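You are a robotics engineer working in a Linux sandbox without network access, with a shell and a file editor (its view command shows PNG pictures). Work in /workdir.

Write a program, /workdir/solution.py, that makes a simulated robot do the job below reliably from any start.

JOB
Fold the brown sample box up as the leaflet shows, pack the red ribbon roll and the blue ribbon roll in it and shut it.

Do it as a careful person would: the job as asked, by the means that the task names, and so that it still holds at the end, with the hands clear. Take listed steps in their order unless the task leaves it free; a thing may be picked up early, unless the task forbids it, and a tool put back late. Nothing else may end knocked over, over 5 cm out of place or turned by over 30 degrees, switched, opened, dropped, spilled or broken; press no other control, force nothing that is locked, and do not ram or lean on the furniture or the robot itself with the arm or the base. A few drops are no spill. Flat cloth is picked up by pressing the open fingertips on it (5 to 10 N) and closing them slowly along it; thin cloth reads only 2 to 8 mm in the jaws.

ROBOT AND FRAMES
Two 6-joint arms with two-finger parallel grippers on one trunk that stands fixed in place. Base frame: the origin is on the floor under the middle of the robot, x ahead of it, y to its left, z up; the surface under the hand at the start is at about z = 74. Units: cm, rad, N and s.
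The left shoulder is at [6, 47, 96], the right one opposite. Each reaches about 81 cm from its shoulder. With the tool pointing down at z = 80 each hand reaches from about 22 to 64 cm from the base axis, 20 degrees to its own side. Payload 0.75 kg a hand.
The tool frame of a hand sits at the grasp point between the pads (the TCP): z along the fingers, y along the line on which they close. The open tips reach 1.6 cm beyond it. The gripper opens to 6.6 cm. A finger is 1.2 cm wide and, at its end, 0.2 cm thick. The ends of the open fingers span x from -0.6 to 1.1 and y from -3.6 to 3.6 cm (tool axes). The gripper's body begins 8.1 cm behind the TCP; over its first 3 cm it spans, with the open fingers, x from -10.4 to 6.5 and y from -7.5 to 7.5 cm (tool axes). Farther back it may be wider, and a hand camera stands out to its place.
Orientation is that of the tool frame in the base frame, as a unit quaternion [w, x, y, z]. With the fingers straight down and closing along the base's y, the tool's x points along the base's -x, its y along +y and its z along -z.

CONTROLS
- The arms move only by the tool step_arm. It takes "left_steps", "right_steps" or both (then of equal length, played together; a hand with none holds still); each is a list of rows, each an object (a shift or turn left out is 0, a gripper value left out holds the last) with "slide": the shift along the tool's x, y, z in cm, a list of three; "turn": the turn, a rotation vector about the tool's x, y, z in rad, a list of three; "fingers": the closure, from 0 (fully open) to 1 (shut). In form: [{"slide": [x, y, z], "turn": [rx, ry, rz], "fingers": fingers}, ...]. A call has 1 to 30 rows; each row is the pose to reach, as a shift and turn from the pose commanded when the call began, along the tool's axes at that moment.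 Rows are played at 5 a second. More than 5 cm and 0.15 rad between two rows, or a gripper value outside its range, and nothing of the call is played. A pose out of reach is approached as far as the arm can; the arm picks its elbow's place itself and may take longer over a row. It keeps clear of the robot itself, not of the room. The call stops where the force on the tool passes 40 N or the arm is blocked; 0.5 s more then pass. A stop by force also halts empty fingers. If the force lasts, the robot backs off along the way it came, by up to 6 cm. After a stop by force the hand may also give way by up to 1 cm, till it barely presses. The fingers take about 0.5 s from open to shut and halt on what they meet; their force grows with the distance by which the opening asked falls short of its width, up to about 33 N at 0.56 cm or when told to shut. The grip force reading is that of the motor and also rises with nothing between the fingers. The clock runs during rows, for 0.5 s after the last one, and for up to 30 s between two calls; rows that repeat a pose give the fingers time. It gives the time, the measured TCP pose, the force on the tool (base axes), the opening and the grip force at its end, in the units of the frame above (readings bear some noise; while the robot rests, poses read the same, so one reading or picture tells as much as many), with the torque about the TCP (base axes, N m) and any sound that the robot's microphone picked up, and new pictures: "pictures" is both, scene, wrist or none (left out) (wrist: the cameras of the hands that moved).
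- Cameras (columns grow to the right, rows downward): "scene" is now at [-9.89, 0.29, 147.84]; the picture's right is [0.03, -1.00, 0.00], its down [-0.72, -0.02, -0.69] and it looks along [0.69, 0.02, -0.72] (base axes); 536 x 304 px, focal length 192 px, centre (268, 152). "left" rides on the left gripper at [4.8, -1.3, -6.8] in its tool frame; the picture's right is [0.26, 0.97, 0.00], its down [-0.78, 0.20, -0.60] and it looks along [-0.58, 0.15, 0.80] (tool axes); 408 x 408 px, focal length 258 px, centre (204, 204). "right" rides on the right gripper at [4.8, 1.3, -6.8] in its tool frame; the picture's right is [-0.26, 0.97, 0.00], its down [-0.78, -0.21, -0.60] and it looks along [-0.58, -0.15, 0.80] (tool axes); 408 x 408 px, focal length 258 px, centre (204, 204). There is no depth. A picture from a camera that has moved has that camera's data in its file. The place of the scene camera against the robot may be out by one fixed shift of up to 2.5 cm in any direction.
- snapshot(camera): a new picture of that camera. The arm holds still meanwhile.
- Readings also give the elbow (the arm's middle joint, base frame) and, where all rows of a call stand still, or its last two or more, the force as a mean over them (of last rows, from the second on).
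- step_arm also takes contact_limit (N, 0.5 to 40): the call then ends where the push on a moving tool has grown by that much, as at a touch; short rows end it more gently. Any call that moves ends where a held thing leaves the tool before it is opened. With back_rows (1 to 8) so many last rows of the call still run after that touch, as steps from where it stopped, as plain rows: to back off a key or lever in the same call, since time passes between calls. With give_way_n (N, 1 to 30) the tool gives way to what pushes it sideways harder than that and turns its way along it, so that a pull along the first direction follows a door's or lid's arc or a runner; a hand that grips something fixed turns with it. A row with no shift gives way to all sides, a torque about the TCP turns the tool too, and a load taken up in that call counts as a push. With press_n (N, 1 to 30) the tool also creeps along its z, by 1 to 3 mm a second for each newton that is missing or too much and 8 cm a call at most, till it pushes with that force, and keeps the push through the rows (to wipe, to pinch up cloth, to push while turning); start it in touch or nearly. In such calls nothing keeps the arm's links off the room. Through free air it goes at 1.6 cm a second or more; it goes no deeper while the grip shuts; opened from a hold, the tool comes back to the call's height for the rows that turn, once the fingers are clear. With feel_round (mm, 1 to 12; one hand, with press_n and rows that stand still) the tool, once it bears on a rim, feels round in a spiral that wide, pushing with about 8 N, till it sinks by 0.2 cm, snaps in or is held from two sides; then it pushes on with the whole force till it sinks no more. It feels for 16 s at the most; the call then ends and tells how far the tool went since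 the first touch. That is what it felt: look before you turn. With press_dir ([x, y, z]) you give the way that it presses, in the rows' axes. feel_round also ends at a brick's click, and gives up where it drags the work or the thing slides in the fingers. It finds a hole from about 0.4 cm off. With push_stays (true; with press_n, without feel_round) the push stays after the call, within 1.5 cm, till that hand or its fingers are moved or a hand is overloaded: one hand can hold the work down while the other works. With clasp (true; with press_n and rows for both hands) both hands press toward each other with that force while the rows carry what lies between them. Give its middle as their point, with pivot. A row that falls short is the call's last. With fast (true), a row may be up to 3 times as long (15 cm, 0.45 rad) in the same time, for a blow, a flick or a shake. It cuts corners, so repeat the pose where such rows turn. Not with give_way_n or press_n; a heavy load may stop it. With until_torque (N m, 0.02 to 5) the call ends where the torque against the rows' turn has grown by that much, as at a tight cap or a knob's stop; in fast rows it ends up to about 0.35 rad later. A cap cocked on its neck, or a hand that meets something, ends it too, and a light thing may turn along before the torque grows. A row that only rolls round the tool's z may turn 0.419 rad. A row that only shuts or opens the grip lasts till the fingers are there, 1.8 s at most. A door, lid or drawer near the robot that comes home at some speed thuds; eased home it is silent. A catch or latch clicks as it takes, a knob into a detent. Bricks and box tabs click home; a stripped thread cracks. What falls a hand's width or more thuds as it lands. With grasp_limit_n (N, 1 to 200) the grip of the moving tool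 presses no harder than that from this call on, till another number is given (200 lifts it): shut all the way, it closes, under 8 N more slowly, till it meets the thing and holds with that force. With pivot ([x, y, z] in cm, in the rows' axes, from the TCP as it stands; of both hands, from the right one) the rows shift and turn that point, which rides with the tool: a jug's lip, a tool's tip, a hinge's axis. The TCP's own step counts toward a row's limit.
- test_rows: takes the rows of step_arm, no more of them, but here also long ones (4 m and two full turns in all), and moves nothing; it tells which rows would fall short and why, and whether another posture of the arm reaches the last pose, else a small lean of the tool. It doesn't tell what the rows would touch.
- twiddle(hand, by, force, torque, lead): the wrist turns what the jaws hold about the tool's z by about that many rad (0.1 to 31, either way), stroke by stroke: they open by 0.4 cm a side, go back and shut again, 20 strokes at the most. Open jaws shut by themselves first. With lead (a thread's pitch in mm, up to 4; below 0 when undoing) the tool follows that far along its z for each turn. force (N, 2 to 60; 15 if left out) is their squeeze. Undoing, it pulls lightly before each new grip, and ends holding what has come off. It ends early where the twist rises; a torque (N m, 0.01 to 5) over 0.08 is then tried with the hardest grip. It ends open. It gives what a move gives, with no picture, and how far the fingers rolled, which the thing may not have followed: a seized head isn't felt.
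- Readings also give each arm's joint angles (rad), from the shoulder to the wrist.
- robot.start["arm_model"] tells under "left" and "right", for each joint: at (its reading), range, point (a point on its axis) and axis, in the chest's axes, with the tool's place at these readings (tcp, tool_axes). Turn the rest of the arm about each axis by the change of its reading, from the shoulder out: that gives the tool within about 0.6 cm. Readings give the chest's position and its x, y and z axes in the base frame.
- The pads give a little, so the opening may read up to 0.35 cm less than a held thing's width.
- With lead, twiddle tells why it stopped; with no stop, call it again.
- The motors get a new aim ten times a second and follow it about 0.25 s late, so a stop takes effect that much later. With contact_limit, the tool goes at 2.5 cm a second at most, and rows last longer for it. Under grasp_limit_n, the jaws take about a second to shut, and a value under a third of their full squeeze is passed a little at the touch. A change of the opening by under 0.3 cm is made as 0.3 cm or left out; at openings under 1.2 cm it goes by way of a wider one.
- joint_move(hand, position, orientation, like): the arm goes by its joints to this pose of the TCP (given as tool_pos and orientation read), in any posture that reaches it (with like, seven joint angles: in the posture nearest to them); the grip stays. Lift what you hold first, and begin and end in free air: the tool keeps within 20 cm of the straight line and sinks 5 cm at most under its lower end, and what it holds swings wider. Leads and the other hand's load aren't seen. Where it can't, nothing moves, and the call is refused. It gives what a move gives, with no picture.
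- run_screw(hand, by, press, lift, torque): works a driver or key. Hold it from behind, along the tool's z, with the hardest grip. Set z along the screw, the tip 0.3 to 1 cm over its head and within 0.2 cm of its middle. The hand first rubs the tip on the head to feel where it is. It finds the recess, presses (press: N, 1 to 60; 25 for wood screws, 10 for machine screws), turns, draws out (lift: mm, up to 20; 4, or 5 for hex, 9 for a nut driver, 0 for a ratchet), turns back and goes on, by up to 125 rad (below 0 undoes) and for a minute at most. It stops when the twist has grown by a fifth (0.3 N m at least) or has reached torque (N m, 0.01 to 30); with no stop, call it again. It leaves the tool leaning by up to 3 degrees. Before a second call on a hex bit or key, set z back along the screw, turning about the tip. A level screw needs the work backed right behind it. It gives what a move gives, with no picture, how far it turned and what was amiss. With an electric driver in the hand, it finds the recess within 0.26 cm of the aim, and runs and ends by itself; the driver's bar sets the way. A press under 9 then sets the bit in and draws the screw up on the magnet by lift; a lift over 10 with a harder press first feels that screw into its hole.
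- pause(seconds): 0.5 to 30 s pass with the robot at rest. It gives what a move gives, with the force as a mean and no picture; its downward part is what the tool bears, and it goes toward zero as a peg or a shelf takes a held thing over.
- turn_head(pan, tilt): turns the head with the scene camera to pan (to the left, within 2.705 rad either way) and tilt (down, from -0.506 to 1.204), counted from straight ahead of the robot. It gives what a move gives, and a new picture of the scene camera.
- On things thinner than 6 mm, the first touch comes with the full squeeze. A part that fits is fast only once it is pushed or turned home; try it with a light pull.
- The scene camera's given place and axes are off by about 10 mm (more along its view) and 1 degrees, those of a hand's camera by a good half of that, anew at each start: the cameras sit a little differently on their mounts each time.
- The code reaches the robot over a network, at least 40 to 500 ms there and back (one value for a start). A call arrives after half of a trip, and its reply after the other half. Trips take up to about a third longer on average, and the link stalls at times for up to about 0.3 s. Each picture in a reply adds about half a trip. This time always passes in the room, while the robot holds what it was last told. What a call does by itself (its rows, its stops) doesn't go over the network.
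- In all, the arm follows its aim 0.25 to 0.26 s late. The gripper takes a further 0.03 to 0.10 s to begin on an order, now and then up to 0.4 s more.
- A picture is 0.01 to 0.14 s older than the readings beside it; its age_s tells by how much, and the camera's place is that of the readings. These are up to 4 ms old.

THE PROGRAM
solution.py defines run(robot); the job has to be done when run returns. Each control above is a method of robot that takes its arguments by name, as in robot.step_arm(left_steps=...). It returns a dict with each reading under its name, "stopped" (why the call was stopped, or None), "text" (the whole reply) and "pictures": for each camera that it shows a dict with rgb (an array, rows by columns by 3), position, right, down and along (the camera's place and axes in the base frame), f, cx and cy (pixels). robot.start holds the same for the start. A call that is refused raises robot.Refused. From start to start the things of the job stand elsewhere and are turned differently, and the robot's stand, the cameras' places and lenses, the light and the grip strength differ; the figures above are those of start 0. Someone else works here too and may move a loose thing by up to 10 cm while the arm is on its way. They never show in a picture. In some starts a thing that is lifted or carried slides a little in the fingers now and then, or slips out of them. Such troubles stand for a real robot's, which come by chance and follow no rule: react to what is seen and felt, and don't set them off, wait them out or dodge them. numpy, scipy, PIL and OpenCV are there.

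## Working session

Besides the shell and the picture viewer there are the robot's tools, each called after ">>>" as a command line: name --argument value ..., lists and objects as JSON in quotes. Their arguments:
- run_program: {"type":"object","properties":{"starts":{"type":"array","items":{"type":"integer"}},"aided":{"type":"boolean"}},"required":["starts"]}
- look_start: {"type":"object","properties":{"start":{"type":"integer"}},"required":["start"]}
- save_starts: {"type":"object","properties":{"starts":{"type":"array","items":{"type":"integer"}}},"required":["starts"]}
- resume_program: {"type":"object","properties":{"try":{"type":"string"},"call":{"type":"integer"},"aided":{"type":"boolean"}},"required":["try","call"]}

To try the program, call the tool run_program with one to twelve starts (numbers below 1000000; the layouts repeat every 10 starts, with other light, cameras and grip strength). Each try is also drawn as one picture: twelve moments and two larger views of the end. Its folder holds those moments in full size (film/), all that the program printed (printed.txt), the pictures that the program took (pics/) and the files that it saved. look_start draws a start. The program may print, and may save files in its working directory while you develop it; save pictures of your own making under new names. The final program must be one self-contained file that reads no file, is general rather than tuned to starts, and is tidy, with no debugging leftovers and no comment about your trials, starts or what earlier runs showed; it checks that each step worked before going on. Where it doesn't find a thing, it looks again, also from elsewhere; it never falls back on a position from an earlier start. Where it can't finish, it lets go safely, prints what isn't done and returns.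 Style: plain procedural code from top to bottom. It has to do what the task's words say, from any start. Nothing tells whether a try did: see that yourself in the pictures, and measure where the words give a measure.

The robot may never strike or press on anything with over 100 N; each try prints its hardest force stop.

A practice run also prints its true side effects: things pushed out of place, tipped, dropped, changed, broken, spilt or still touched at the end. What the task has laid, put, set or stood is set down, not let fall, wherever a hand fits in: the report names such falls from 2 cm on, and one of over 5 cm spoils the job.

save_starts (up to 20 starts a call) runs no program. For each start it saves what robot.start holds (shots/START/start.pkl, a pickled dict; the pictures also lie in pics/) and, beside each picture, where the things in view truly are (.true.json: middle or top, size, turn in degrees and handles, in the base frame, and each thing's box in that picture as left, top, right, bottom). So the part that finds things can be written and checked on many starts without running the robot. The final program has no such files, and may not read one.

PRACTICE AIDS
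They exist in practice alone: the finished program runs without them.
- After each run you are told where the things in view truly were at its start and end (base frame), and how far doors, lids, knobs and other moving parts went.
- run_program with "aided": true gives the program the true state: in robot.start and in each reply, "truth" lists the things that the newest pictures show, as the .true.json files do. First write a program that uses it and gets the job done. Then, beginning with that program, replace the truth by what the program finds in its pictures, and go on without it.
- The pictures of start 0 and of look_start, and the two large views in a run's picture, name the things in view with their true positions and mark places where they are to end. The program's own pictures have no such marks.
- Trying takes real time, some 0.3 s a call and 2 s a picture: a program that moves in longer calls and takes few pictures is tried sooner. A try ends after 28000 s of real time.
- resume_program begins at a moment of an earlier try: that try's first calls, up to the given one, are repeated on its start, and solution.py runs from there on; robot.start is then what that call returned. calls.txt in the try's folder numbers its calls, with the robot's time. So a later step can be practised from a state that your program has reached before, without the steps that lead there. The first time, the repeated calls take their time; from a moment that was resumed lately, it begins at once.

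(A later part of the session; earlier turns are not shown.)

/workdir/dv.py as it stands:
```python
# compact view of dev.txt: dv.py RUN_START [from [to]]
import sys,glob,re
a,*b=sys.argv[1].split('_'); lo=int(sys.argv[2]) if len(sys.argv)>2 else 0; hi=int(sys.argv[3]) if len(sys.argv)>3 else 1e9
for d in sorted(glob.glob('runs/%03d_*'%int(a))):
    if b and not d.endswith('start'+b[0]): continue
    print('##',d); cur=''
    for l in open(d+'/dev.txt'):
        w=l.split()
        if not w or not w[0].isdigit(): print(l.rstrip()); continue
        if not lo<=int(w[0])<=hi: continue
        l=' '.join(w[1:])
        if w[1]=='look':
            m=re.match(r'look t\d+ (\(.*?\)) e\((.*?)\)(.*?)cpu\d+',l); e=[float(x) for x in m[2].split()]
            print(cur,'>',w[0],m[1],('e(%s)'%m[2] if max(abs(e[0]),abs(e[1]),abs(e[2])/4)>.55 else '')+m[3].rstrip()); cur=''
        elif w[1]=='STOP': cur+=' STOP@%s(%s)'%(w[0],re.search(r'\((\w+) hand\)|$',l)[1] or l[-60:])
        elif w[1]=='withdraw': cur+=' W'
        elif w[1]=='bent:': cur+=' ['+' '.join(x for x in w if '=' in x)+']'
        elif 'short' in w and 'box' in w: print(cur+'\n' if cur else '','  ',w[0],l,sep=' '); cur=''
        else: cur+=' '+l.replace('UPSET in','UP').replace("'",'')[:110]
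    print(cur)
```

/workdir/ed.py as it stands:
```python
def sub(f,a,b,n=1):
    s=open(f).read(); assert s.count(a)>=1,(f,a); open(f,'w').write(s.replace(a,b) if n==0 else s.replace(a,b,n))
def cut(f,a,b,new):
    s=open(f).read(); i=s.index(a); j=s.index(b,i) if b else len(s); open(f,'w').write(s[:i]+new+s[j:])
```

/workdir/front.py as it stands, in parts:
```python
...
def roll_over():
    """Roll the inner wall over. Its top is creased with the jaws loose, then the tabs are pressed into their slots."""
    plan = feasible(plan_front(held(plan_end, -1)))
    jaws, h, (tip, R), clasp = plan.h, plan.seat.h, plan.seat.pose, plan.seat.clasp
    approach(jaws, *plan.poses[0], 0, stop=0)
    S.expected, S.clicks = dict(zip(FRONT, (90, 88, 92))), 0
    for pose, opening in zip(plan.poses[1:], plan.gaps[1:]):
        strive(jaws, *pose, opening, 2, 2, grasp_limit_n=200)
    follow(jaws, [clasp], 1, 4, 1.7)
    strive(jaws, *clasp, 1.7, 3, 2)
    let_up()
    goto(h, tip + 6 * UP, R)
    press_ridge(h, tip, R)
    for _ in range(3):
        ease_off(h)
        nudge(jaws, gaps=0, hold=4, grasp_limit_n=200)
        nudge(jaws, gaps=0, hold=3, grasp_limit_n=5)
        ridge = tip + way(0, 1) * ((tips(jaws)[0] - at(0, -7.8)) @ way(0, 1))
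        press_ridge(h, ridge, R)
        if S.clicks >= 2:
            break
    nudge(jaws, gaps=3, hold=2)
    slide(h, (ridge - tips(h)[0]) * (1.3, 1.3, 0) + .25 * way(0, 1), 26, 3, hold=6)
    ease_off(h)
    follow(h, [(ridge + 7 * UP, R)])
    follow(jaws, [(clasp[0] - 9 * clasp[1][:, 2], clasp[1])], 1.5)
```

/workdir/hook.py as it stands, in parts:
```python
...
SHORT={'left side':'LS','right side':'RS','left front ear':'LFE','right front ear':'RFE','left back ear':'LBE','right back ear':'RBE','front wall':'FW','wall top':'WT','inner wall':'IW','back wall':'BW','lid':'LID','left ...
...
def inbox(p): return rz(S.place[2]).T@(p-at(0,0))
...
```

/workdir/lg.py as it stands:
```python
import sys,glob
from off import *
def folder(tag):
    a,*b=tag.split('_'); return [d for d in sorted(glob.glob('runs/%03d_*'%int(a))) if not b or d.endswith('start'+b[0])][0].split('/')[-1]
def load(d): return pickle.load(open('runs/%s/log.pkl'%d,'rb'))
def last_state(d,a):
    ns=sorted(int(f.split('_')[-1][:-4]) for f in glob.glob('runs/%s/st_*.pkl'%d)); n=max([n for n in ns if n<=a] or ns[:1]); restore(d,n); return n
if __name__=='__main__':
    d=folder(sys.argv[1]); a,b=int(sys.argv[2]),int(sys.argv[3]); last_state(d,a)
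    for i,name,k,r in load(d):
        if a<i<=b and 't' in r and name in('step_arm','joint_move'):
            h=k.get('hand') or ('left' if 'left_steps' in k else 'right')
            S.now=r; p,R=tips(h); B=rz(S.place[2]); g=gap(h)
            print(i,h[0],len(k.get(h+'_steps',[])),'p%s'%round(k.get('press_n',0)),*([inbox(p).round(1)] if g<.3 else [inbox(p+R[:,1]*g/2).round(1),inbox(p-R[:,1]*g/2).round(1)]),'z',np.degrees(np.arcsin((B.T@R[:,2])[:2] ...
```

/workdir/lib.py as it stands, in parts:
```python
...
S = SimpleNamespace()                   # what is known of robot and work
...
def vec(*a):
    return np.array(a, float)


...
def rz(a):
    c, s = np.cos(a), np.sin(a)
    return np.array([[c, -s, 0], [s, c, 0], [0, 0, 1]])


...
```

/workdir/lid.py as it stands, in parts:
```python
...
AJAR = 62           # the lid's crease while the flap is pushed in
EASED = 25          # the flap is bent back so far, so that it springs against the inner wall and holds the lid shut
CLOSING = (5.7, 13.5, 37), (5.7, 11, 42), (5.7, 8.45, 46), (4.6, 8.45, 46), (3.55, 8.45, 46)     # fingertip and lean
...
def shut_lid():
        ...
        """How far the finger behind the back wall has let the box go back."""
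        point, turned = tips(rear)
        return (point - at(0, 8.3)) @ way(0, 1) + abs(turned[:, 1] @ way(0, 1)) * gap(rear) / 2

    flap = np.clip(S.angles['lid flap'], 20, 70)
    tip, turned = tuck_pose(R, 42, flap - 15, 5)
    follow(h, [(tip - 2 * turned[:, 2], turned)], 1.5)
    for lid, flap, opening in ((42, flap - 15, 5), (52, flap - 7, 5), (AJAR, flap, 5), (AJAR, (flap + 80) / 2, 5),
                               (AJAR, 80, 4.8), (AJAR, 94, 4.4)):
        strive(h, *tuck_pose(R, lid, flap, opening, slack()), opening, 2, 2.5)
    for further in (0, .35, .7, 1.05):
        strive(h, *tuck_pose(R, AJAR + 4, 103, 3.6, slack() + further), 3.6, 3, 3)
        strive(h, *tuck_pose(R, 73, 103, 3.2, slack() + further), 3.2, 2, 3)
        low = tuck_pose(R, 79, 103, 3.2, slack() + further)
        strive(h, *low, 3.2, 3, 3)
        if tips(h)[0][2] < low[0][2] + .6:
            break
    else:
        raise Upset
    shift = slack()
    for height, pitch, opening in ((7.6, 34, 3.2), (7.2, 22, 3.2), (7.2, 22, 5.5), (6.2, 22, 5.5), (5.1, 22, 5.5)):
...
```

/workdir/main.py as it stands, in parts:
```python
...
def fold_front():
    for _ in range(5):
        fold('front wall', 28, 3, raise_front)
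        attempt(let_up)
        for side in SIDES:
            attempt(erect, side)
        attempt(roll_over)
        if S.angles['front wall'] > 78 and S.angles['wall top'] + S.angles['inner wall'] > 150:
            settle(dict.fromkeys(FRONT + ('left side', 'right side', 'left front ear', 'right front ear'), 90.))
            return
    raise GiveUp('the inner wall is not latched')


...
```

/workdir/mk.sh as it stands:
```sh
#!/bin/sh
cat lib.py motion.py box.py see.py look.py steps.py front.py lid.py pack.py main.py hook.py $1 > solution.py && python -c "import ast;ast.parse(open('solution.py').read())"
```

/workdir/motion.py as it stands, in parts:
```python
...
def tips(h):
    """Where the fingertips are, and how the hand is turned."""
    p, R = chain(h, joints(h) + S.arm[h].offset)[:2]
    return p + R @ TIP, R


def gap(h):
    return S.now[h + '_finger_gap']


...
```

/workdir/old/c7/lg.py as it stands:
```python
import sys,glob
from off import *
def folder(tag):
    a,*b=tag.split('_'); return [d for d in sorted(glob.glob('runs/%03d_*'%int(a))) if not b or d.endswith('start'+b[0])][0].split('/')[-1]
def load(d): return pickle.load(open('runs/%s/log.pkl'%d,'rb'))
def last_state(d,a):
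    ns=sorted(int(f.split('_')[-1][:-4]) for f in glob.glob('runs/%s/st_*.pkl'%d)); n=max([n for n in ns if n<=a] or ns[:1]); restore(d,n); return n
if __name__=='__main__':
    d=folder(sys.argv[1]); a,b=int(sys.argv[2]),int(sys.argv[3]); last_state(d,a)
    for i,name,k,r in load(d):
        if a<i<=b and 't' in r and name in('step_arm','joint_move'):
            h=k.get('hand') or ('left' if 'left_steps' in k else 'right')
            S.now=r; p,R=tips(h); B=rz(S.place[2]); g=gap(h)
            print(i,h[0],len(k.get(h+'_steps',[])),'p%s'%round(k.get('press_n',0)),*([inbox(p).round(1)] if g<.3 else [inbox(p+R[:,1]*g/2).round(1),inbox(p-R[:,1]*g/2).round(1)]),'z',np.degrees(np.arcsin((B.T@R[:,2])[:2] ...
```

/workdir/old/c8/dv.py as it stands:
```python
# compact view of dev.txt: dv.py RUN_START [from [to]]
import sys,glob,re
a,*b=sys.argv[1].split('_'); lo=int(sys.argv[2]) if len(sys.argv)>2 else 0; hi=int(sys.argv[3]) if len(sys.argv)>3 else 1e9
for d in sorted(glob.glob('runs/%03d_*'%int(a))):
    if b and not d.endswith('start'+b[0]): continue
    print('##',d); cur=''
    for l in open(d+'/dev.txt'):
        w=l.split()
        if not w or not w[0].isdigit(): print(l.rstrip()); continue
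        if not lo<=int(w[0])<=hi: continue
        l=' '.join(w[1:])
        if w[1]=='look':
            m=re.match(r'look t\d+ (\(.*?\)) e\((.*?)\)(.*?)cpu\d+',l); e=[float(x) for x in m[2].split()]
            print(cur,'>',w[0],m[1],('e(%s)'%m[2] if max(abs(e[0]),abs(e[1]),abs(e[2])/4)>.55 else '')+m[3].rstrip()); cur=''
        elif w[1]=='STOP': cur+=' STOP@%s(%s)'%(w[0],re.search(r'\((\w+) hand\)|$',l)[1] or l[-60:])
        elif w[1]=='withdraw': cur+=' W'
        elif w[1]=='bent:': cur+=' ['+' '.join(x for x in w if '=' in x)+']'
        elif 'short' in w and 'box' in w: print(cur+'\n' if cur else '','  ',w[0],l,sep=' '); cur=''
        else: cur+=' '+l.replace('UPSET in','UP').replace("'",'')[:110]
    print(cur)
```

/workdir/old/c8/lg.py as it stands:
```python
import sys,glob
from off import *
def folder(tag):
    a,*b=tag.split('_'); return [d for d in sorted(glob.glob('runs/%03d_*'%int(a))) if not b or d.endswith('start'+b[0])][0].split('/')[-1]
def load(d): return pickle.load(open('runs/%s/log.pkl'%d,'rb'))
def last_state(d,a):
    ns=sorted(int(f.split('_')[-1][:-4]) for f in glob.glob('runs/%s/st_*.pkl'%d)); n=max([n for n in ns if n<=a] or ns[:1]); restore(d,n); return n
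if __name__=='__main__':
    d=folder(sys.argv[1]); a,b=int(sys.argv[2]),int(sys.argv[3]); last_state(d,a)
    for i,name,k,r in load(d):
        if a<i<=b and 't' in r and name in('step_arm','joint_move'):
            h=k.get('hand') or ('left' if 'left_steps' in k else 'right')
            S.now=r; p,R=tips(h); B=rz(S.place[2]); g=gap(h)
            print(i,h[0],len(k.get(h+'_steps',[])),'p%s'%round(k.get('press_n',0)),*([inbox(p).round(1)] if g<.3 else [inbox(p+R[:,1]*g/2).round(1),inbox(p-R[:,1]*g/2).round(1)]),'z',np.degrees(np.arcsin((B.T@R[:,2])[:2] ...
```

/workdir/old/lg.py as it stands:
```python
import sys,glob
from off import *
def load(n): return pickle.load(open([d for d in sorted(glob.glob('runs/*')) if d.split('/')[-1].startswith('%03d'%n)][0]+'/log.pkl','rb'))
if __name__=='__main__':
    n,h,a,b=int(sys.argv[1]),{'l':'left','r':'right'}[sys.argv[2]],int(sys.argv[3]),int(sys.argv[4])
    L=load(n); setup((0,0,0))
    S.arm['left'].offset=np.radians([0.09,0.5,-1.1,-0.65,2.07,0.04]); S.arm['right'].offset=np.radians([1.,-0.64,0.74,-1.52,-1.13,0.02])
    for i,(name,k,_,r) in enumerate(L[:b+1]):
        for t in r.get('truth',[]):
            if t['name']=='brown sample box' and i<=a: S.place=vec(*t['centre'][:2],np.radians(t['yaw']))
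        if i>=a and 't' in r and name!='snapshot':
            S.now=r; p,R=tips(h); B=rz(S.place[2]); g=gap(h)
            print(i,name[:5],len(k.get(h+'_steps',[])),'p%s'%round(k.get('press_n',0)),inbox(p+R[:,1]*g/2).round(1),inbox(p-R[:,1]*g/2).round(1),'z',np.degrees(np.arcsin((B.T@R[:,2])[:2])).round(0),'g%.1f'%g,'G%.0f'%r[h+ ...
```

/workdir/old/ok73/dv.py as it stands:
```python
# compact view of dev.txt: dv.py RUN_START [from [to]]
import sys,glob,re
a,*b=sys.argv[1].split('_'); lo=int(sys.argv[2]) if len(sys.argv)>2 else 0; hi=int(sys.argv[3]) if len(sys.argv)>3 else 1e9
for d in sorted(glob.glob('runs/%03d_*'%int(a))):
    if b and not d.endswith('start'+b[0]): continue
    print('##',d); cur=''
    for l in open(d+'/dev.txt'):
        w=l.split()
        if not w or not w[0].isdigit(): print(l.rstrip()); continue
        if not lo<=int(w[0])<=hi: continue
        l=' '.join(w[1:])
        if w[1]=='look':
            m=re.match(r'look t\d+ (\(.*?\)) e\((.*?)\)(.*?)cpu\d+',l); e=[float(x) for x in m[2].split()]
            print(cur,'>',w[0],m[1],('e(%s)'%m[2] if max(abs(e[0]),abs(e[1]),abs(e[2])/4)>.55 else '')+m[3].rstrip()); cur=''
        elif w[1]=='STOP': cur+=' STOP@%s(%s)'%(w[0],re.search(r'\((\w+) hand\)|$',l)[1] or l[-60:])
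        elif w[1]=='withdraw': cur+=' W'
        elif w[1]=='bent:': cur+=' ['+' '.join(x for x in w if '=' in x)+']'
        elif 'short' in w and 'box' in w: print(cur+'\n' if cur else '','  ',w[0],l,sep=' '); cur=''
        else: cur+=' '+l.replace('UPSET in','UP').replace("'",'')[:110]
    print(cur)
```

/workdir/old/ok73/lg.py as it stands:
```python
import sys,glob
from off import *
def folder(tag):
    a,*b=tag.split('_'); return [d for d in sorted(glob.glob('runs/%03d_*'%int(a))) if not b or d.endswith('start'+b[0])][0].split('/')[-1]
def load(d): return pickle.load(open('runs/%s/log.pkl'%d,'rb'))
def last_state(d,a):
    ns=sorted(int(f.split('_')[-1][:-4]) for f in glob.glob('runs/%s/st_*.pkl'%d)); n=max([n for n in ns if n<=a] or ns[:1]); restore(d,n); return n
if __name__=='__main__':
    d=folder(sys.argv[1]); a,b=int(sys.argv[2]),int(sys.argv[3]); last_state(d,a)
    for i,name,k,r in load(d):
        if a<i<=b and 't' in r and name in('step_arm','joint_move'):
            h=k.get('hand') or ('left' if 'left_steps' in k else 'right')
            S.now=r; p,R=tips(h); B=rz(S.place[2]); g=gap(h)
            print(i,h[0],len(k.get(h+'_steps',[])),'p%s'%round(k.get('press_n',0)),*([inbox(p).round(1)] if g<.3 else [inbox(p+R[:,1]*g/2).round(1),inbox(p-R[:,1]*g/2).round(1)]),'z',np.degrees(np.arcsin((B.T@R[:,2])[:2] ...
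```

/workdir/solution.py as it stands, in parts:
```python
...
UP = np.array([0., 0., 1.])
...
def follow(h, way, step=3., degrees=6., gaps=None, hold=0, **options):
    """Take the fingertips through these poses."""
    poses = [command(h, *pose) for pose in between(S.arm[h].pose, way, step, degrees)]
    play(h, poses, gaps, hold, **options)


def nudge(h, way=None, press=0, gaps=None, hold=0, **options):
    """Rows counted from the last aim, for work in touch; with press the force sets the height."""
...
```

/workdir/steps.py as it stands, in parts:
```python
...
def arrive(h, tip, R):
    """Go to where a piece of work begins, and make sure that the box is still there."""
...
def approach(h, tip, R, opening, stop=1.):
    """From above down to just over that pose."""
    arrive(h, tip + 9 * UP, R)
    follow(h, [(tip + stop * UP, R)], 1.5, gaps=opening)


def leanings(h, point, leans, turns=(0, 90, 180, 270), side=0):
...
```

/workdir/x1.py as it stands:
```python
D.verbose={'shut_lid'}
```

View /workdir/runs/073_start3/film.png

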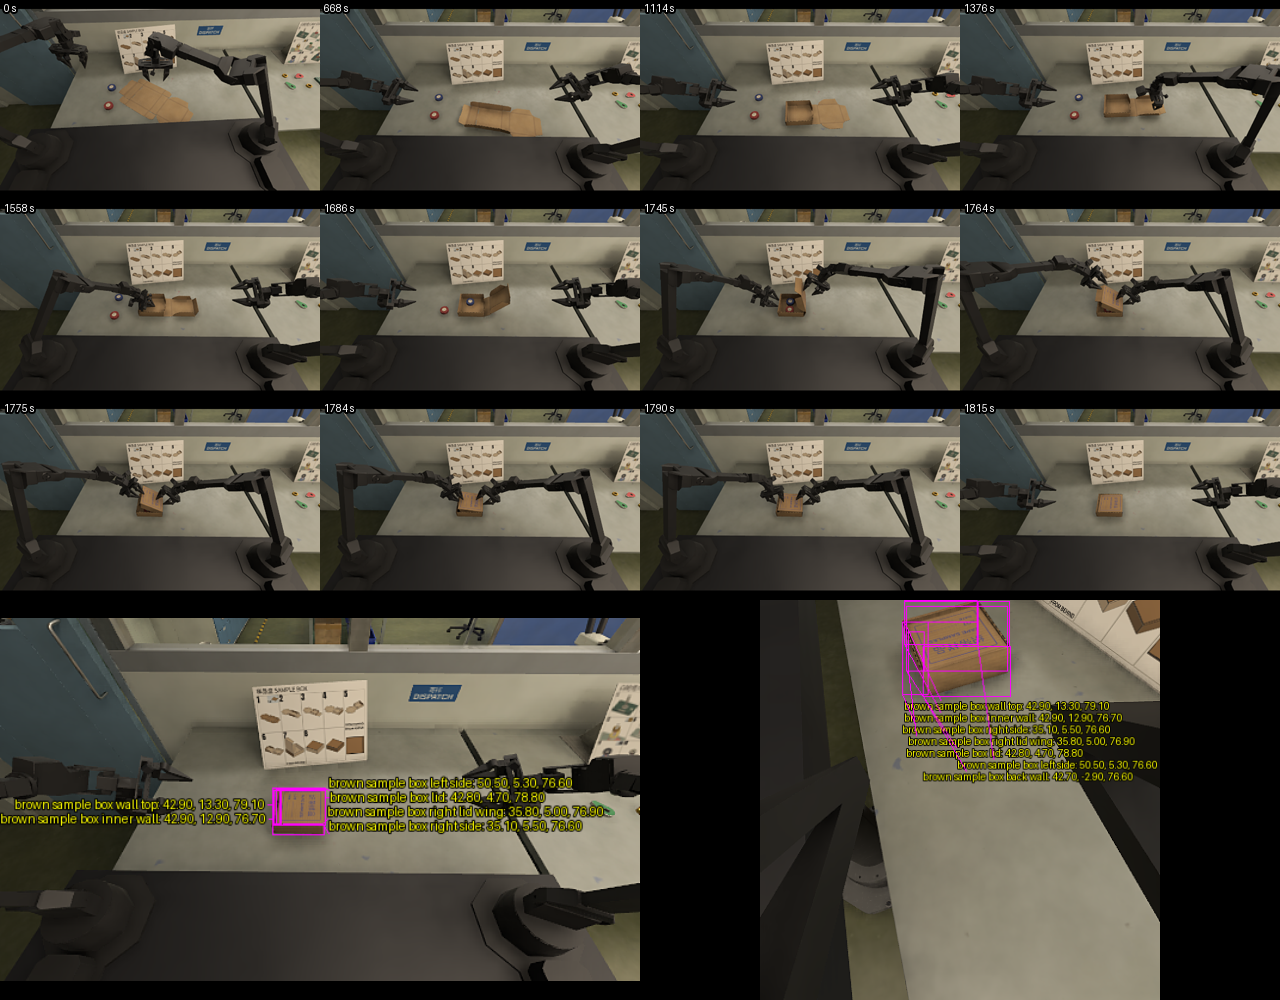

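```bash
cd /workdir; cat > m6.py <<'E'
from lg import *
# both hands + truth angles: m6.py RUN_START a b KEYS
d=folder(sys.argv[1]); a,b=int(sys.argv[2]),int(sys.argv[3]); last_state(d,a); B=rz(S.place[2]).T; K=sys.argv[4].split(',')
f=lambda v,n=1:' '.join('%.*f'%(n,x) for x in v)
for i,name,k,r in load(d):
    if a<=i<=b and 't' in r and name!='pause':
        S.now=r; T={SHORT.get(t['name'].replace('brown sample box','').strip(),t['name'].replace('brown sample box','').strip()):t for t in r.get('truth',[])}
        h=k.get('hand') or ('left' if 'left_steps' in k else 'right'); bx=T.get('')
        print(i,h[0],'p%d'%k.get('press_n',0),'[%s] g%.1f F[%s]'%(f(inbox(tips(h)[0])),gap(h),f(B@vec(*r[h+'_force']),0)),'box[%s]'%f(inbox(vec(*bx['centre']))) if bx else '',*['%s=%.0f'%(n,T[n]['now']) for n in K if n in T],'STOP' if r.get('stopped') else '',r.get('heard') or '')
E
python m6.py 73_6 716 784 LS,RS,LFE,RFE,FW,WT,IW | head -52; grep -h "STOP\|UPSET\|REFUSED\|MOVED" runs/073*/dev.txt | cut -c1-150
```

```text
716 l p0 [0.0 -16.0 13.6] g6.6 F[5 -4 2] box[-0.1 -0.1 0.1] LS=83 RS=81 LFE=88 RFE=86 FW=44 WT=1 IW=14  
717 l p0 [0.1 -15.9 4.8] g0.2 F[4 -5 6] box[-0.1 -0.1 0.1] LS=83 RS=81 LFE=88 RFE=86 FW=3 WT=11 IW=50  
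718 l p0 [-0.2 -14.2 5.7] g0.0 F[0 -2 -5] box[-0.1 -0.1 0.1] LS=83 RS=81 LFE=88 RFE=86 FW=17 WT=-0 IW=22  
719 l p0 [-0.1 -12.2 6.6] g3.0 F[4 -5 2] box[-0.1 -0.1 0.1] LS=83 RS=81 LFE=88 RFE=86 FW=17 WT=-0 IW=22  
720 l p0 [-0.2 -9.5 6.0] g6.0 F[6 -5 2] box[-0.1 -0.1 0.1] LS=83 RS=81 LFE=88 RFE=86 FW=17 WT=-0 IW=22  
721 l p0 [-0.2 -7.9 5.2] g6.3 F[5 -6 3] box[-0.1 -0.1 0.1] LS=83 RS=81 LFE=88 RFE=86 FW=17 WT=-0 IW=22  
722 l p0 [-0.1 -7.6 3.8] g6.3 F[6 -7 4] box[-0.1 -0.1 0.1] LS=83 RS=81 LFE=88 RFE=86 FW=17 WT=-0 IW=22  
723 l p0 [0.0 -7.5 2.7] g5.6 F[5 -7 2] box[-0.1 -0.1 0.1] LS=83 RS=81 LFE=88 RFE=86 FW=17 WT=-0 IW=22  
724 l p0 [-0.1 -7.7 2.3] g4.0 F[6 -9 3] box[-0.1 -0.1 0.1] LS=83 RS=81 LFE=88 RFE=86 FW=17 WT=-0 IW=22  
725 l p0 [-0.0 -7.7 2.2] g2.2 F[7 -11 1] box[-0.1 -0.1 0.1] LS=83 RS=81 LFE=88 RFE=86 FW=17 WT=-0 IW=22  
726 l p0 [-0.0 -7.8 2.1] g1.2 F[7 -12 1] box[-0.1 -0.1 0.1] LS=83 RS=81 LFE=88 RFE=86 FW=17 WT=-0 IW=22  
727 l p0 [3.1 -7.8 2.1] g1.7 F[-4 11 -4] box[-0.1 -0.1 0.1] LS=83 RS=81 LFE=88 RFE=86 FW=17 WT=-0 IW=22  
728 l p0 [3.0 -7.8 2.2] g1.7 F[-3 6 -4] box[-0.1 -0.1 0.1] LS=83 RS=81 LFE=88 RFE=86 FW=17 WT=-0 IW=22  
729 r p6 [0.3 4.5 0.4] g0.0 F[4 2 9] box[-0.2 -0.1 0.1] LS=83 RS=81 LFE=88 RFE=86 FW=17 WT=-0 IW=22  
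730 r p0 [0.7 5.1 7.4] g0.0 F[1 0 -4] box[0.1 0.1 0.1] LS=83 RS=81 LFE=88 RFE=86 FW=18 WT=-0 IW=22  
731 r p0 [0.8 5.1 7.4] g0.0 F[-1 -1 -4] box[0.1 0.1 0.1] LS=83 RS=81 LFE=88 RFE=86 FW=18 WT=-0 IW=22  
732 r p0 [-4.1 -9.1 11.8] g0.0 F[6 3 4] box[0.1 0.1 0.1] LS=83 RS=81 LFE=88 RFE=86 FW=18 WT=-0 IW=22  
733 r p0 [-3.9 -9.1 6.7] g0.0 F[5 4 4] box[0.1 0.1 0.1] LS=83 RS=81 LFE=88 RFE=86 FW=18 WT=-0 IW=22  
734 r p5 [-4.0 -9.2 5.0] g0.0 F[6 4 6] box[-0.5 0.1 0.2] LS=90 RS=81 LFE=88 RFE=86 FW=18 WT=-0 IW=22  
735 r p12 [-4.0 -9.5 4.9] g0.0 F[9 5 13] box[-0.6 -0.0 0.4] LS=92 RS=81 LFE=88 RFE=86 FW=18 WT=-0 IW=22  
736 r p19 [-4.0 -9.5 4.9] g0.0 F[5 3 19] box[-0.7 -0.0 0.4] LS=92 RS=81 LFE=88 RFE=86 FW=18 WT=-0 IW=22  
737 r p26 [-4.0 -9.4 4.9] g0.0 F[6 4 26] box[-0.7 -0.0 0.3] LS=92 RS=81 LFE=88 RFE=86 FW=18 WT=-0 IW=22  
738 r p26 [-4.1 -9.3 5.0] g0.0 F[2 -2 28] box[-0.7 -0.0 0.2] LS=92 RS=81 LFE=88 RFE=86 FW=18 WT=-0 IW=22  
739 r p5 [-4.0 -9.2 4.9] g0.0 F[-4 -9 12] box[-0.7 -0.0 0.1] LS=92 RS=81 LFE=88 RFE=86 FW=18 WT=-0 IW=22  
740 r p0 [-3.9 -8.7 4.8] g0.0 F[-5 -7 7] box[-0.6 0.5 0.1] LS=92 RS=81 LFE=88 RFE=86 FW=18 WT=-0 IW=22  
741 r p0 [-3.9 -8.8 5.0] g0.0 F[7 4 5] box[-0.6 0.5 0.2] LS=91 RS=81 LFE=87 RFE=86 FW=18 WT=-0 IW=22  
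742 l p0 [3.1 -7.7 2.5] g0.2 F[-2 2 -1] box[-0.5 0.4 0.2] LS=91 RS=81 LFE=87 RFE=88 FW=18 WT=-0 IW=22  
743 l p0 [3.1 -7.8 2.5] g0.3 F[0 -2 0] box[-0.5 0.3 0.2] LS=91 RS=81 LFE=88 RFE=88 FW=18 WT=-0 IW=22  
744 r p0 [-3.8 -8.9 6.2] g0.0 F[-6 -3 -6] box[-0.5 0.3 0.2] LS=83 RS=81 LFE=88 RFE=88 FW=18 WT=-0 IW=22  
745 r p0 [-3.9 -9.0 6.5] g0.0 F[-6 -4 -6] box[-0.5 0.3 0.2] LS=83 RS=81 LFE=88 RFE=88 FW=18 WT=-0 IW=22  
746 r p5 [-3.9 -9.3 5.4] g0.0 F[6 5 6] box[-0.5 0.3 0.2] LS=83 RS=80 LFE=88 RFE=88 FW=18 WT=-0 IW=22  
747 r p12 [-3.4 -9.9 5.0] g0.0 F[8 4 12] box[-0.7 0.3 0.3] LS=90 RS=78 LFE=82 RFE=89 FW=15 WT=-0 IW=22  
748 r p19 [-3.3 -9.9 4.9] g0.0 F[8 3 18] box[-0.8 0.3 0.3] LS=92 RS=78 LFE=82 RFE=89 FW=3 WT=-0 IW=22  
749 r p26 [-3.3 -9.8 4.8] g0.0 F[13 3 27] box[-0.8 0.3 0.3] LS=92 RS=78 LFE=82 RFE=89 FW=2 WT=-0 IW=22  
750 r p26 [-3.3 -9.8 4.8] g0.0 F[17 1 31] box[-0.9 0.3 0.3] LS=92 RS=77 LFE=82 RFE=89 FW=1 WT=-0 IW=22  
751 r p5 [-3.5 -9.5 4.8] g0.0 F[3 -8 10] box[-1.0 0.4 0.1] LS=92 RS=76 LFE=82 RFE=87 FW=1 WT=-0 IW=22  
752 r p0 [-3.9 -8.7 4.8] g0.0 F[1 -7 6] box[-0.9 0.7 0.1] LS=92 RS=75 LFE=88 RFE=83 FW=13 WT=-0 IW=22  
753 r p0 [-3.8 -8.7 4.9] g0.0 F[6 3 5] box[-0.9 0.7 0.1] LS=92 RS=75 LFE=88 RFE=84 FW=14 WT=-0 IW=22  
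754 l p0 [2.6 -7.8 2.8] g0.2 F[-3 4 -2] box[-0.9 0.7 0.1] LS=91 RS=76 LFE=87 RFE=85 FW=14 WT=-0 IW=22  
755 l p0 [2.6 -7.8 2.8] g0.3 F[-3 2 -2] box[-0.9 0.7 0.2] LS=91 RS=76 LFE=87 RFE=84 FW=14 WT=-0 IW=22  
756 r p0 [-4.0 -9.0 6.4] g0.0 F[-7 -4 -7] box[-0.8 0.7 0.1] LS=83 RS=76 LFE=87 RFE=84 FW=14 WT=-0 IW=22  
757 r p5 [-4.0 -9.3 5.3] g0.0 F[5 4 6] box[-0.7 0.7 0.2] LS=83 RS=76 LFE=85 RFE=85 FW=14 WT=-0 IW=22  
758 r p12 [-3.4 -9.9 4.8] g0.0 F[8 6 13] box[-0.7 0.7 0.3] LS=91 RS=75 LFE=80 RFE=86 FW=5 WT=-0 IW=22  
759 r p19 [-3.2 -10.0 4.7] g0.0 F[11 4 20] box[-0.7 0.7 0.4] LS=92 RS=75 LFE=80 RFE=87 FW=2 WT=-0 IW=22  
760 r p26 [-3.3 -9.9 4.7] g0.0 F[14 4 27] box[-0.9 0.7 0.3] LS=92 RS=74 LFE=80 RFE=86 FW=1 WT=-0 IW=22  
761 r p26 [-3.3 -9.7 4.7] g0.0 F[17 1 31] box[-0.9 0.7 0.2] LS=92 RS=74 LFE=80 RFE=85 FW=0 WT=-0 IW=22  
762 r p5 [-3.4 -9.5 4.6] g0.0 F[3 -7 11] box[-1.1 0.7 0.1] LS=92 RS=72 LFE=80 RFE=85 FW=0 WT=-0 IW=22  
763 r p0 [-3.8 -8.8 4.6] g0.0 F[2 -8 6] box[-1.1 1.0 0.1] LS=91 RS=71 LFE=83 RFE=82 FW=6 WT=-0 IW=22  
764 r p0 [-3.8 -8.7 4.7] g0.0 F[6 3 5] box[-1.1 1.0 0.1] LS=91 RS=71 LFE=83 RFE=82 FW=12 WT=-0 IW=22  
765 l p0 [2.4 -7.8 3.0] g0.2 F[-3 1 -0] box[-1.0 1.0 0.1] LS=90 RS=71 LFE=83 RFE=83 FW=13 WT=-0 IW=22  
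766 l p0 [2.4 -7.8 3.0] g0.3 F[-2 1 -1] box[-1.0 1.0 0.1] LS=90 RS=71 LFE=82 RFE=83 FW=13 WT=-0 IW=22  
767 r p0 [-4.0 -8.9 6.4] g0.0 F[-7 -4 -6] box[-1.0 1.0 0.1] LS=83 RS=71 LFE=83 RFE=83 FW=13 WT=-0 IW=22  
267 STOP ['stroke'] step_arm stopped in row 5 (right hand): the force on the tool passed its limit at 40 N (the readings are from after the
267 UPSET in stroke ['slide:303', 'nudge:279', 'play:260']
709 STOP ['stroke'] step_arm stopped in row 2 (right hand): the force on the tool passed its limit at 40 N (the readings are from after the
709 UPSET in stroke ['stroke:1341', 'nudge:279', 'play:260']
767 STOP ['stroke'] step_arm stopped in row 7 (right hand): the force on the tool passed its limit at 40 N (the readings are from after the
767 UPSET in stroke ['stroke:1341', 'nudge:279', 'play:260']
965 UPSET in move_roll ['g:2102', 'move_roll:1868']
82 STOP ['stroke'] step_arm stopped in row 5 (left hand): the force on the tool passed its limit at 40 N (the readings are from after the 
82 UPSET in stroke ['slide:303', 'nudge:279', 'play:260']
204 STOP ['stroke'] step_arm stopped in row 4 (left hand): the force on the tool passed its limit at 40 N (the readings are from after the 
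204 UPSET in stroke ['stroke:1341', 'nudge:279', 'play:260']
728 STOP ['stroke'] step_arm stopped in row 2 (right hand): the force on the tool passed its limit at 40 N (the readings are from after the
728 UPSET in stroke ['trace:1314', 'nudge:279', 'play:260']
832 STOP ['stroke'] step_arm stopped in row 6 (right hand): the force on the tool passed its limit at 40 N (the readings are from after the
832 UPSET in stroke ['stroke:1341', 'nudge:279', 'play:260']
53 BOX MOVED
192 STOP ['stroke'] step_arm stopped in row 9 (right hand): the force on the tool passed its limit at 40 N (the readings are from after the
192 UPSET in stroke ['stroke:1341', 'nudge:279', 'play:260']
962 UPSET in roll_over ['arrange:1217', 'feasible:2126', 'feasible:1092']
1009 UPSET in roll_over ['arrange:1217', 'feasible:2126', 'feasible:1092']
1056 UPSET in roll_over ['arrange:1217', 'feasible:2126', 'feasible:1092']
```

```bash
cd /workdir; for s in 3 4; do python dv.py 73_$s | awk '/lift_lid/{c=1} c' | cut -c1-200 | sed 's/\[ */[/g; s/  */ /g; s/ WT=[0-9/]* IW=[0-9/]*//'; done; python - <<'E'
from lg import *
for d in ['072_start2','072_start7','072_start0','073_start3','073_start4','073_start6']:
    L=load(d); ns=[int(l.split()[0]) for l in open('runs/%s/dev.txt'%d) if l.split()[1:2]==['roll_over']]
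    for n in ns[:2]:
        o=[]
        for i,name,k,r in L:
            if n<i<n+50 and name=='step_arm' and k.get('grasp_limit_n') in(200,5):
                h='left' if 'left_steps' in k else 'right'; o.append('%.1f/%.2f/%.0f'%(6.6*(1-k[h+'_steps'][-1]['fingers']),r[h+'_finger_gap'],r[h+'_grip_force']))
        print(d,n,*o[-7:])
E
```

```text
 lift_lid > 923 (43.1 3.9 180) FL=70/66
 > 939 (43.3 3.8 179) BW=18/20 LID=15/13 FL=49/51
 raise_back_wall > 957 (43.0 4.7 180) LBE=84/83 RBE=82/83 BW=30/32
 move_roll red UP move_roll [g:2102, move_roll:1868] W > 973 (43.0 4.7 180)
 move_roll blue > 997 (43.0 4.7 180)
 move_roll red > 1021 (43.0 4.7 180)
 shut_lid
 1028 [0. 20.8 12.8] short 0.2 r [0.1 20.9 12.7] g6.5 [1. 1. -5.] box [0.2 0.4] 0 BW=47 LID=18 FL=51
 1030 [-0. 15.2 15. ] short 0.3 r [0.1 15.4 14.8] g6.5 [6. 5. 0.] box [0.2 0.4] 0 BW=61 LID=21 FL=51
 1032 [-0. 10.2 14.8] short 0.4 r [-0.1 10.4 14.5] g6.5 [6. 7. 1.] box [0.2 0.4] 0 BW=75 LID=26 FL=51
 1034 [-0. 8.3 11.5] short 0.5 r [-0.4 8.6 11.4] g6.5 [7. 5. 2.] box [0.2 0.5] 0 BW=84 LID=28 FL=51
 1036 [-0. 8.2 8.8] short 0.1 r [0. 8.2 8.8] g6.5 [-1. -2. 3.] box [0.2 0.5] 0 BW=89 LID=29 FL=51
 1038 [-0. 8. 6.1] short 0.2 r [0. 8.1 6.2] g6.5 [2. 2. 6.] box [0.2 0.5] 0 BW=90 LID=37 FL=51
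 1041 [-0. 6.9 6.1] short 0.5 r [-0.4 7.2 6.1] g6.4 [6. 8. 3.] box [-0.2 0.1] 0 BW=90 LID=46 FL=51
 1043 [0. 5.8 6.1] short 0.3 r [-0.2 6. 6.2] g6.5 [6. 8. 2.] box [-0.1 0.2] 0 BW=90 LID=54 FL=51
 1047 [-0. -3.1 19.5] short 0.3 l [-0.2 -3.2 19.3] g5.0 [5. -3. 0.] box [0.2 -0.3] 0 BW=90 LID=52 FL=51
 1049 [-0. -5.1 16.7] short 0.2 l [0.1 -5.1 16.5] g5.0 [-0. 1. 3.] box [0.2 -0.4] 0 BW=90 LID=52 FL=51
 1051 [0. -6.6 13.6] short 0.3 l [0.1 -6.5 13.4] g5.0 [-2. 1. 3.] box [0.2 -0.4] 0 BW=90 LID=58 FL=65
 1053 [-0. -6.3 12.9] short 0.2 l [-0.2 -6.3 12.8] g5.0 [-1. -1. 4.] box [0.2 -0.4] 0 BW=90 LID=58 FL=76
 1055 [-0. -5.9 12.2] short 0.2 l [-0.2 -5.9 12.1] g4.7 [6. -4. 3.] box [0.2 -0.4] 0 BW=90 LID=59 FL=88
 1057 [-0. -5.5 11.6] short 0.4 l [-0.3 -5.7 11.5] g4.4 [5. -5. 4.] box [0.2 -0.4] 0 BW=90 LID=57 FL=100
 1059 [0. -5.6 10.1] short 0.3 l [-0. -5.9 10. ] g3.5 [-1. 0. 3.] box [0.2 -0.4] 0 BW=90 LID=64 FL=104
 1061 [-0. -6.1 8.2] short 0.3 l [-0.1 -6.4 8.1] g3.1 [0. -1. 4.] box [0.2 -0.4] 0 BW=90 LID=74 FL=104
 1065 [-0. -6.3 6.6] short 0.5 l [-0.4 -6.6 6.4] g3.1 [-3. -3. 2.] box [0.1 -0.4] 0 BW=89 LID=81 FL=102
 1067 [-0. -6.3 6.7] short 0.3 l [-0.2 -6.4 6.8] g3.1 [1. -4. -4.] box [0.1 -0.5] 0 BW=88 LID=82 FL=99
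 1069 [-0. -6.5 6.6] short 0.1 l [-0. -6.4 6.7] g3.1 [6. -6. 3.] box [0.2 -0.5] 0 BW=87 LID=85 FL=92
 1072 [-0. -7.5 6.2] short 0.5 l [0.4 -7.3 6.1] g5.5 [-8. 6. -2.] box [0.2 -0.6] 0 BW=87 LID=85 FL=92
 1074 [-0. -7.5 5.2] short 0.3 l [0.2 -7.5 5.3] g5.5 [2. 1. 4.] box [0.2 -0.7] 0 BW=87 LID=89 FL=90
 1076 [-0. -7.5 4.1] short 0.2 l [0.1 -7.5 4.1] g5.5 [-1. 1. 5.] box [0.2 -0.7] 0 BW=88 LID=93 FL=86
 > 1086 (43.0 5.6 180) LBE=82/90 RBE=81/90 BW=88/88 LID=90/94 FL=61/86
 end real 801
 lift_lid > 1010 (44.1 4.9 177) e(0.3 -0.8 -1) LW=103/96 FL=77/75
 > 1026 (44.2 4.7 177) RBE=84/79 BW=15/20 LID=21/16 LW=103/96 FL=46/50
 raise_back_wall > 1044 (43.8 5.7 178) BW=28/29 LW=103/96
 move_roll red > 1068 (43.8 5.8 178) LW=103/96
 move_roll blue > 1092 (43.8 5.7 178) LW=103/96
 shut_lid
 1099 [0. 19.7 13.2] short 0.1 r [-0.1 19.9 13.3] g6.6 [-0. 0. -4.] box [0.3 -0.4] 0 BW=42 LID=28 FL=50
 1101 [0. 14.1 15.1] short 0.2 r [0. 14.3 15. ] g6.6 [7. 6. 1.] box [0.3 -0.4] 0 BW=56 LID=32 FL=50
 1103 [-0. 8.3 11.5] short 0.3 r [-0.2 8.5 11.5] g6.6 [6. 8. 2.] box [0.3 -0.4] 0 BW=74 LID=40 FL=50
 1105 [-0. 8.2 8.8] short 0.1 r [-0.1 8.2 8.8] g6.6 [0. -0. 3.] box [0.2 -0.4] 0 BW=76 LID=46 FL=50
 1107 [-0. 8. 6.1] short 0.2 r [-0.1 8. 6.2] g6.6 [-1. -1. 4.] box [0.2 -0.4] 0 BW=84 LID=47 FL=50
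 1110 [-0. 6.9 6.1] short 0.6 r [-0.5 7.2 6. ] g6.6 [7. 8. 3.] box [0.1 -0.6] 0 BW=90 LID=45 FL=50
 1112 [0. 5.8 6.1] short 0.5 r [-0.3 6.2 6.1] g6.6 [6. 8. 3.] box [0.1 -0.6] 0 BW=90 LID=51 FL=50
 1116 [0. -2.7 19.6] short 0.2 l [-0.2 -2.6 19.6] g5.0 [6. -3. 2.] box [0.3 -1. ] 0 BW=90 LID=49 FL=50
 1118 [-0. -4.8 16.8] short 0.2 l [0. -4.9 16.6] g5.0 [-1. 1. 3.] box [0.3 -1. ] 0 BW=90 LID=49 FL=50
 1120 [-0. -6.3 13.8] short 0.2 l [0. -6.2 13.6] g5.0 [-1. 1. 3.] box [0.3 -0.9] 0 BW=90 LID=56 FL=65
 1122 [-0. -6.1 13. ] short 0.2 l [0. -6.2 12.8] g5.0 [-1. -1. 4.] box [0.3 -0.9] 0 BW=90 LID=58 FL=72
 1124 [-0. -5.7 12.2] short 0.2 l [-0.1 -5.7 12.2] g5.0 [7. -4. 2.] box [0.2 -0.8] 0 BW=90 LID=59 FL=82
 1126 [0. -5.2 11.6] short 0.4 l [-0.3 -5.5 11.6] g4.4 [6. -4. 3.] box [0.1 -0.9] 0 BW=90 LID=59 FL=91
 1128 [0. -5.3 10.1] short 0.2 l [-0.1 -5.6 10.1] g3.6 [-1. -1. 4.] box [0.1 -0.9] 0 BW=90 LID=64 FL=100
 1130 [-0. -5.9 8.2] short 0.3 l [-0.1 -6.2 8.1] g3.4 [-1. -0. 4.] box [0.1 -0.9] 0 BW=90 LID=73 FL=96
 1132 [-0. -6. 6.6] short 0.4 l [-0. -6.3 6.4] g3.1 [1. -1. 3.] box [0.1 -0.9] 0 BW=89 LID=81 FL=96
 1134 [0. -6.1 6.7] short 0.2 l [-0.1 -6.2 6.7] g3.1 [-0. -1. -5.] box [0.1 -1. ] 0 BW=88 LID=81 FL=94
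 1136 [0. -6.3 6.6] short 0.1 l [-0. -6.3 6.7] g3.1 [6. -5. 1.] box [0.1 -1.1] 0 BW=87 LID=84 FL=92
 1138 [0. -7.4 6.2] short 0.2 l [0.1 -7.4 6. ] g5.5 [-7. 5. -3.] box [0.2 -1. ] 0 BW=87 LID=85 FL=92
 1140 [0. -7.4 5.2] short 0.1 l [0. -7.4 5.1] g5.5 [-0. 0. 4.] box [0.2 -1. ] 0 BW=87 LID=88 FL=90
 1142 [0. -7.4 4.1] short 0.2 l [0.1 -7.4 4. ] g5.5 [0. -1. 4.] box [0.2 -1. ] 0 BW=88 LID=93 FL=87
 > 1152 (43.9 6.4 178) LBE=81/90 RBE=81/90 BW=86/88 LID=91/93 FL=59/86
 end real 802
072_start2 540 4.0/4.08/2 2.2/2.50/15 2.2/2.28/4 1.2/1.06/4 1.2/1.06/4 0.0/0.82/33 0.0/0.89/8
072_start7 655 3.0/3.04/0 6.0/6.01/0 6.5/6.29/0 6.5/6.32/0 5.6/5.64/0 5.6/5.67/1 4.0/4.00/1
072_start7 717 4.0/4.19/4 2.2/2.63/14 2.2/2.42/8 1.2/1.25/5 1.2/1.25/1 0.0/0.83/25 0.0/0.91/6
072_start0 624 4.0/4.11/4 2.2/2.22/1 2.2/2.21/2 1.2/1.23/3 1.2/1.25/3 0.0/0.82/33 0.0/0.88/8
073_start3 567 2.2/2.29/1 2.2/2.29/1 2.2/2.12/2 1.2/1.28/10 1.2/1.30/6 0.0/0.84/23 0.0/0.90/6
073_start4 568 2.2/2.29/11 2.2/2.20/1 2.2/2.22/2 1.2/1.28/2 1.2/1.28/1 0.0/0.81/33 0.0/0.88/7
073_start6 705 5.6/5.57/0 4.0/3.97/0 2.2/2.18/0 1.2/1.17/0 0.0/0.19/26 0.0/0.26/7 0.0/0.19/25
073_start6 849 4.0/4.06/0 4.0/4.10/1 2.2/2.38/12 2.2/2.24/3 1.2/1.36/7 0.0/0.82/24 0.0/0.91/6
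```

```bash
cd /workdir; sed -n 1866,1868p solution.py; python - <<'E'
from ed import *
sub('steps.py',"""    arrive(h, tip + 9 * UP, R)
    follow(h, [(tip + stop * UP, R)], 1.5, gaps=opening)""","""    arrive(h, tip + 9 * UP, R)
    if abs(gap(h) - opening) > 1.5:
        nudge(h, gaps=opening)
    follow(h, [(tip + stop * UP, R)], 1.5, gaps=opening)""")
sub('front.py',"""        nudge(jaws, gaps=0, hold=4, grasp_limit_n=200)
        nudge(jaws, gaps=0, hold=3""","""        nudge(jaws, gaps=0, hold=4, grasp_limit_n=200)
        if gap(jaws) < .5:      # the wall isn't between them
            raise Upset
        nudge(jaws, gaps=0, hold=3""")
sub('main.py',"S.angles['front wall'] > 78 and S.angles['wall top'] + S.angles['inner wall'] > 150","S.angles['front wall'] > 75 and (S.clicks >= 2 or S.angles['wall top'] + S.angles['inner wall'] > 150)")
sub('lid.py',"103, 3.6","TUCKED, 3.6"); sub('lid.py',"103, 3.2","TUCKED, 3.2",0); sub('lid.py',"104, ","TUCKED, ",0)
sub('lid.py',"EASED = 25 ","TUCKED = 107        # the flap's crease while its edge passes the front wall\nEASED = 25 ")
sub('lid.py',"(AJAR, 94, 4.4)","(AJAR, 96, 4.4)")
E
echo "D.verbose=set()" > x1.py; ./mk.sh x1.py; python mock.py 5
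```

```text
    nudge(h, gaps=0, hold=4, grasp_limit_n=25)
    if gap(h) < ROLL_WIDTH - .9:
        raise Upset
5 ok t1260 calls 701 cpu 6
```

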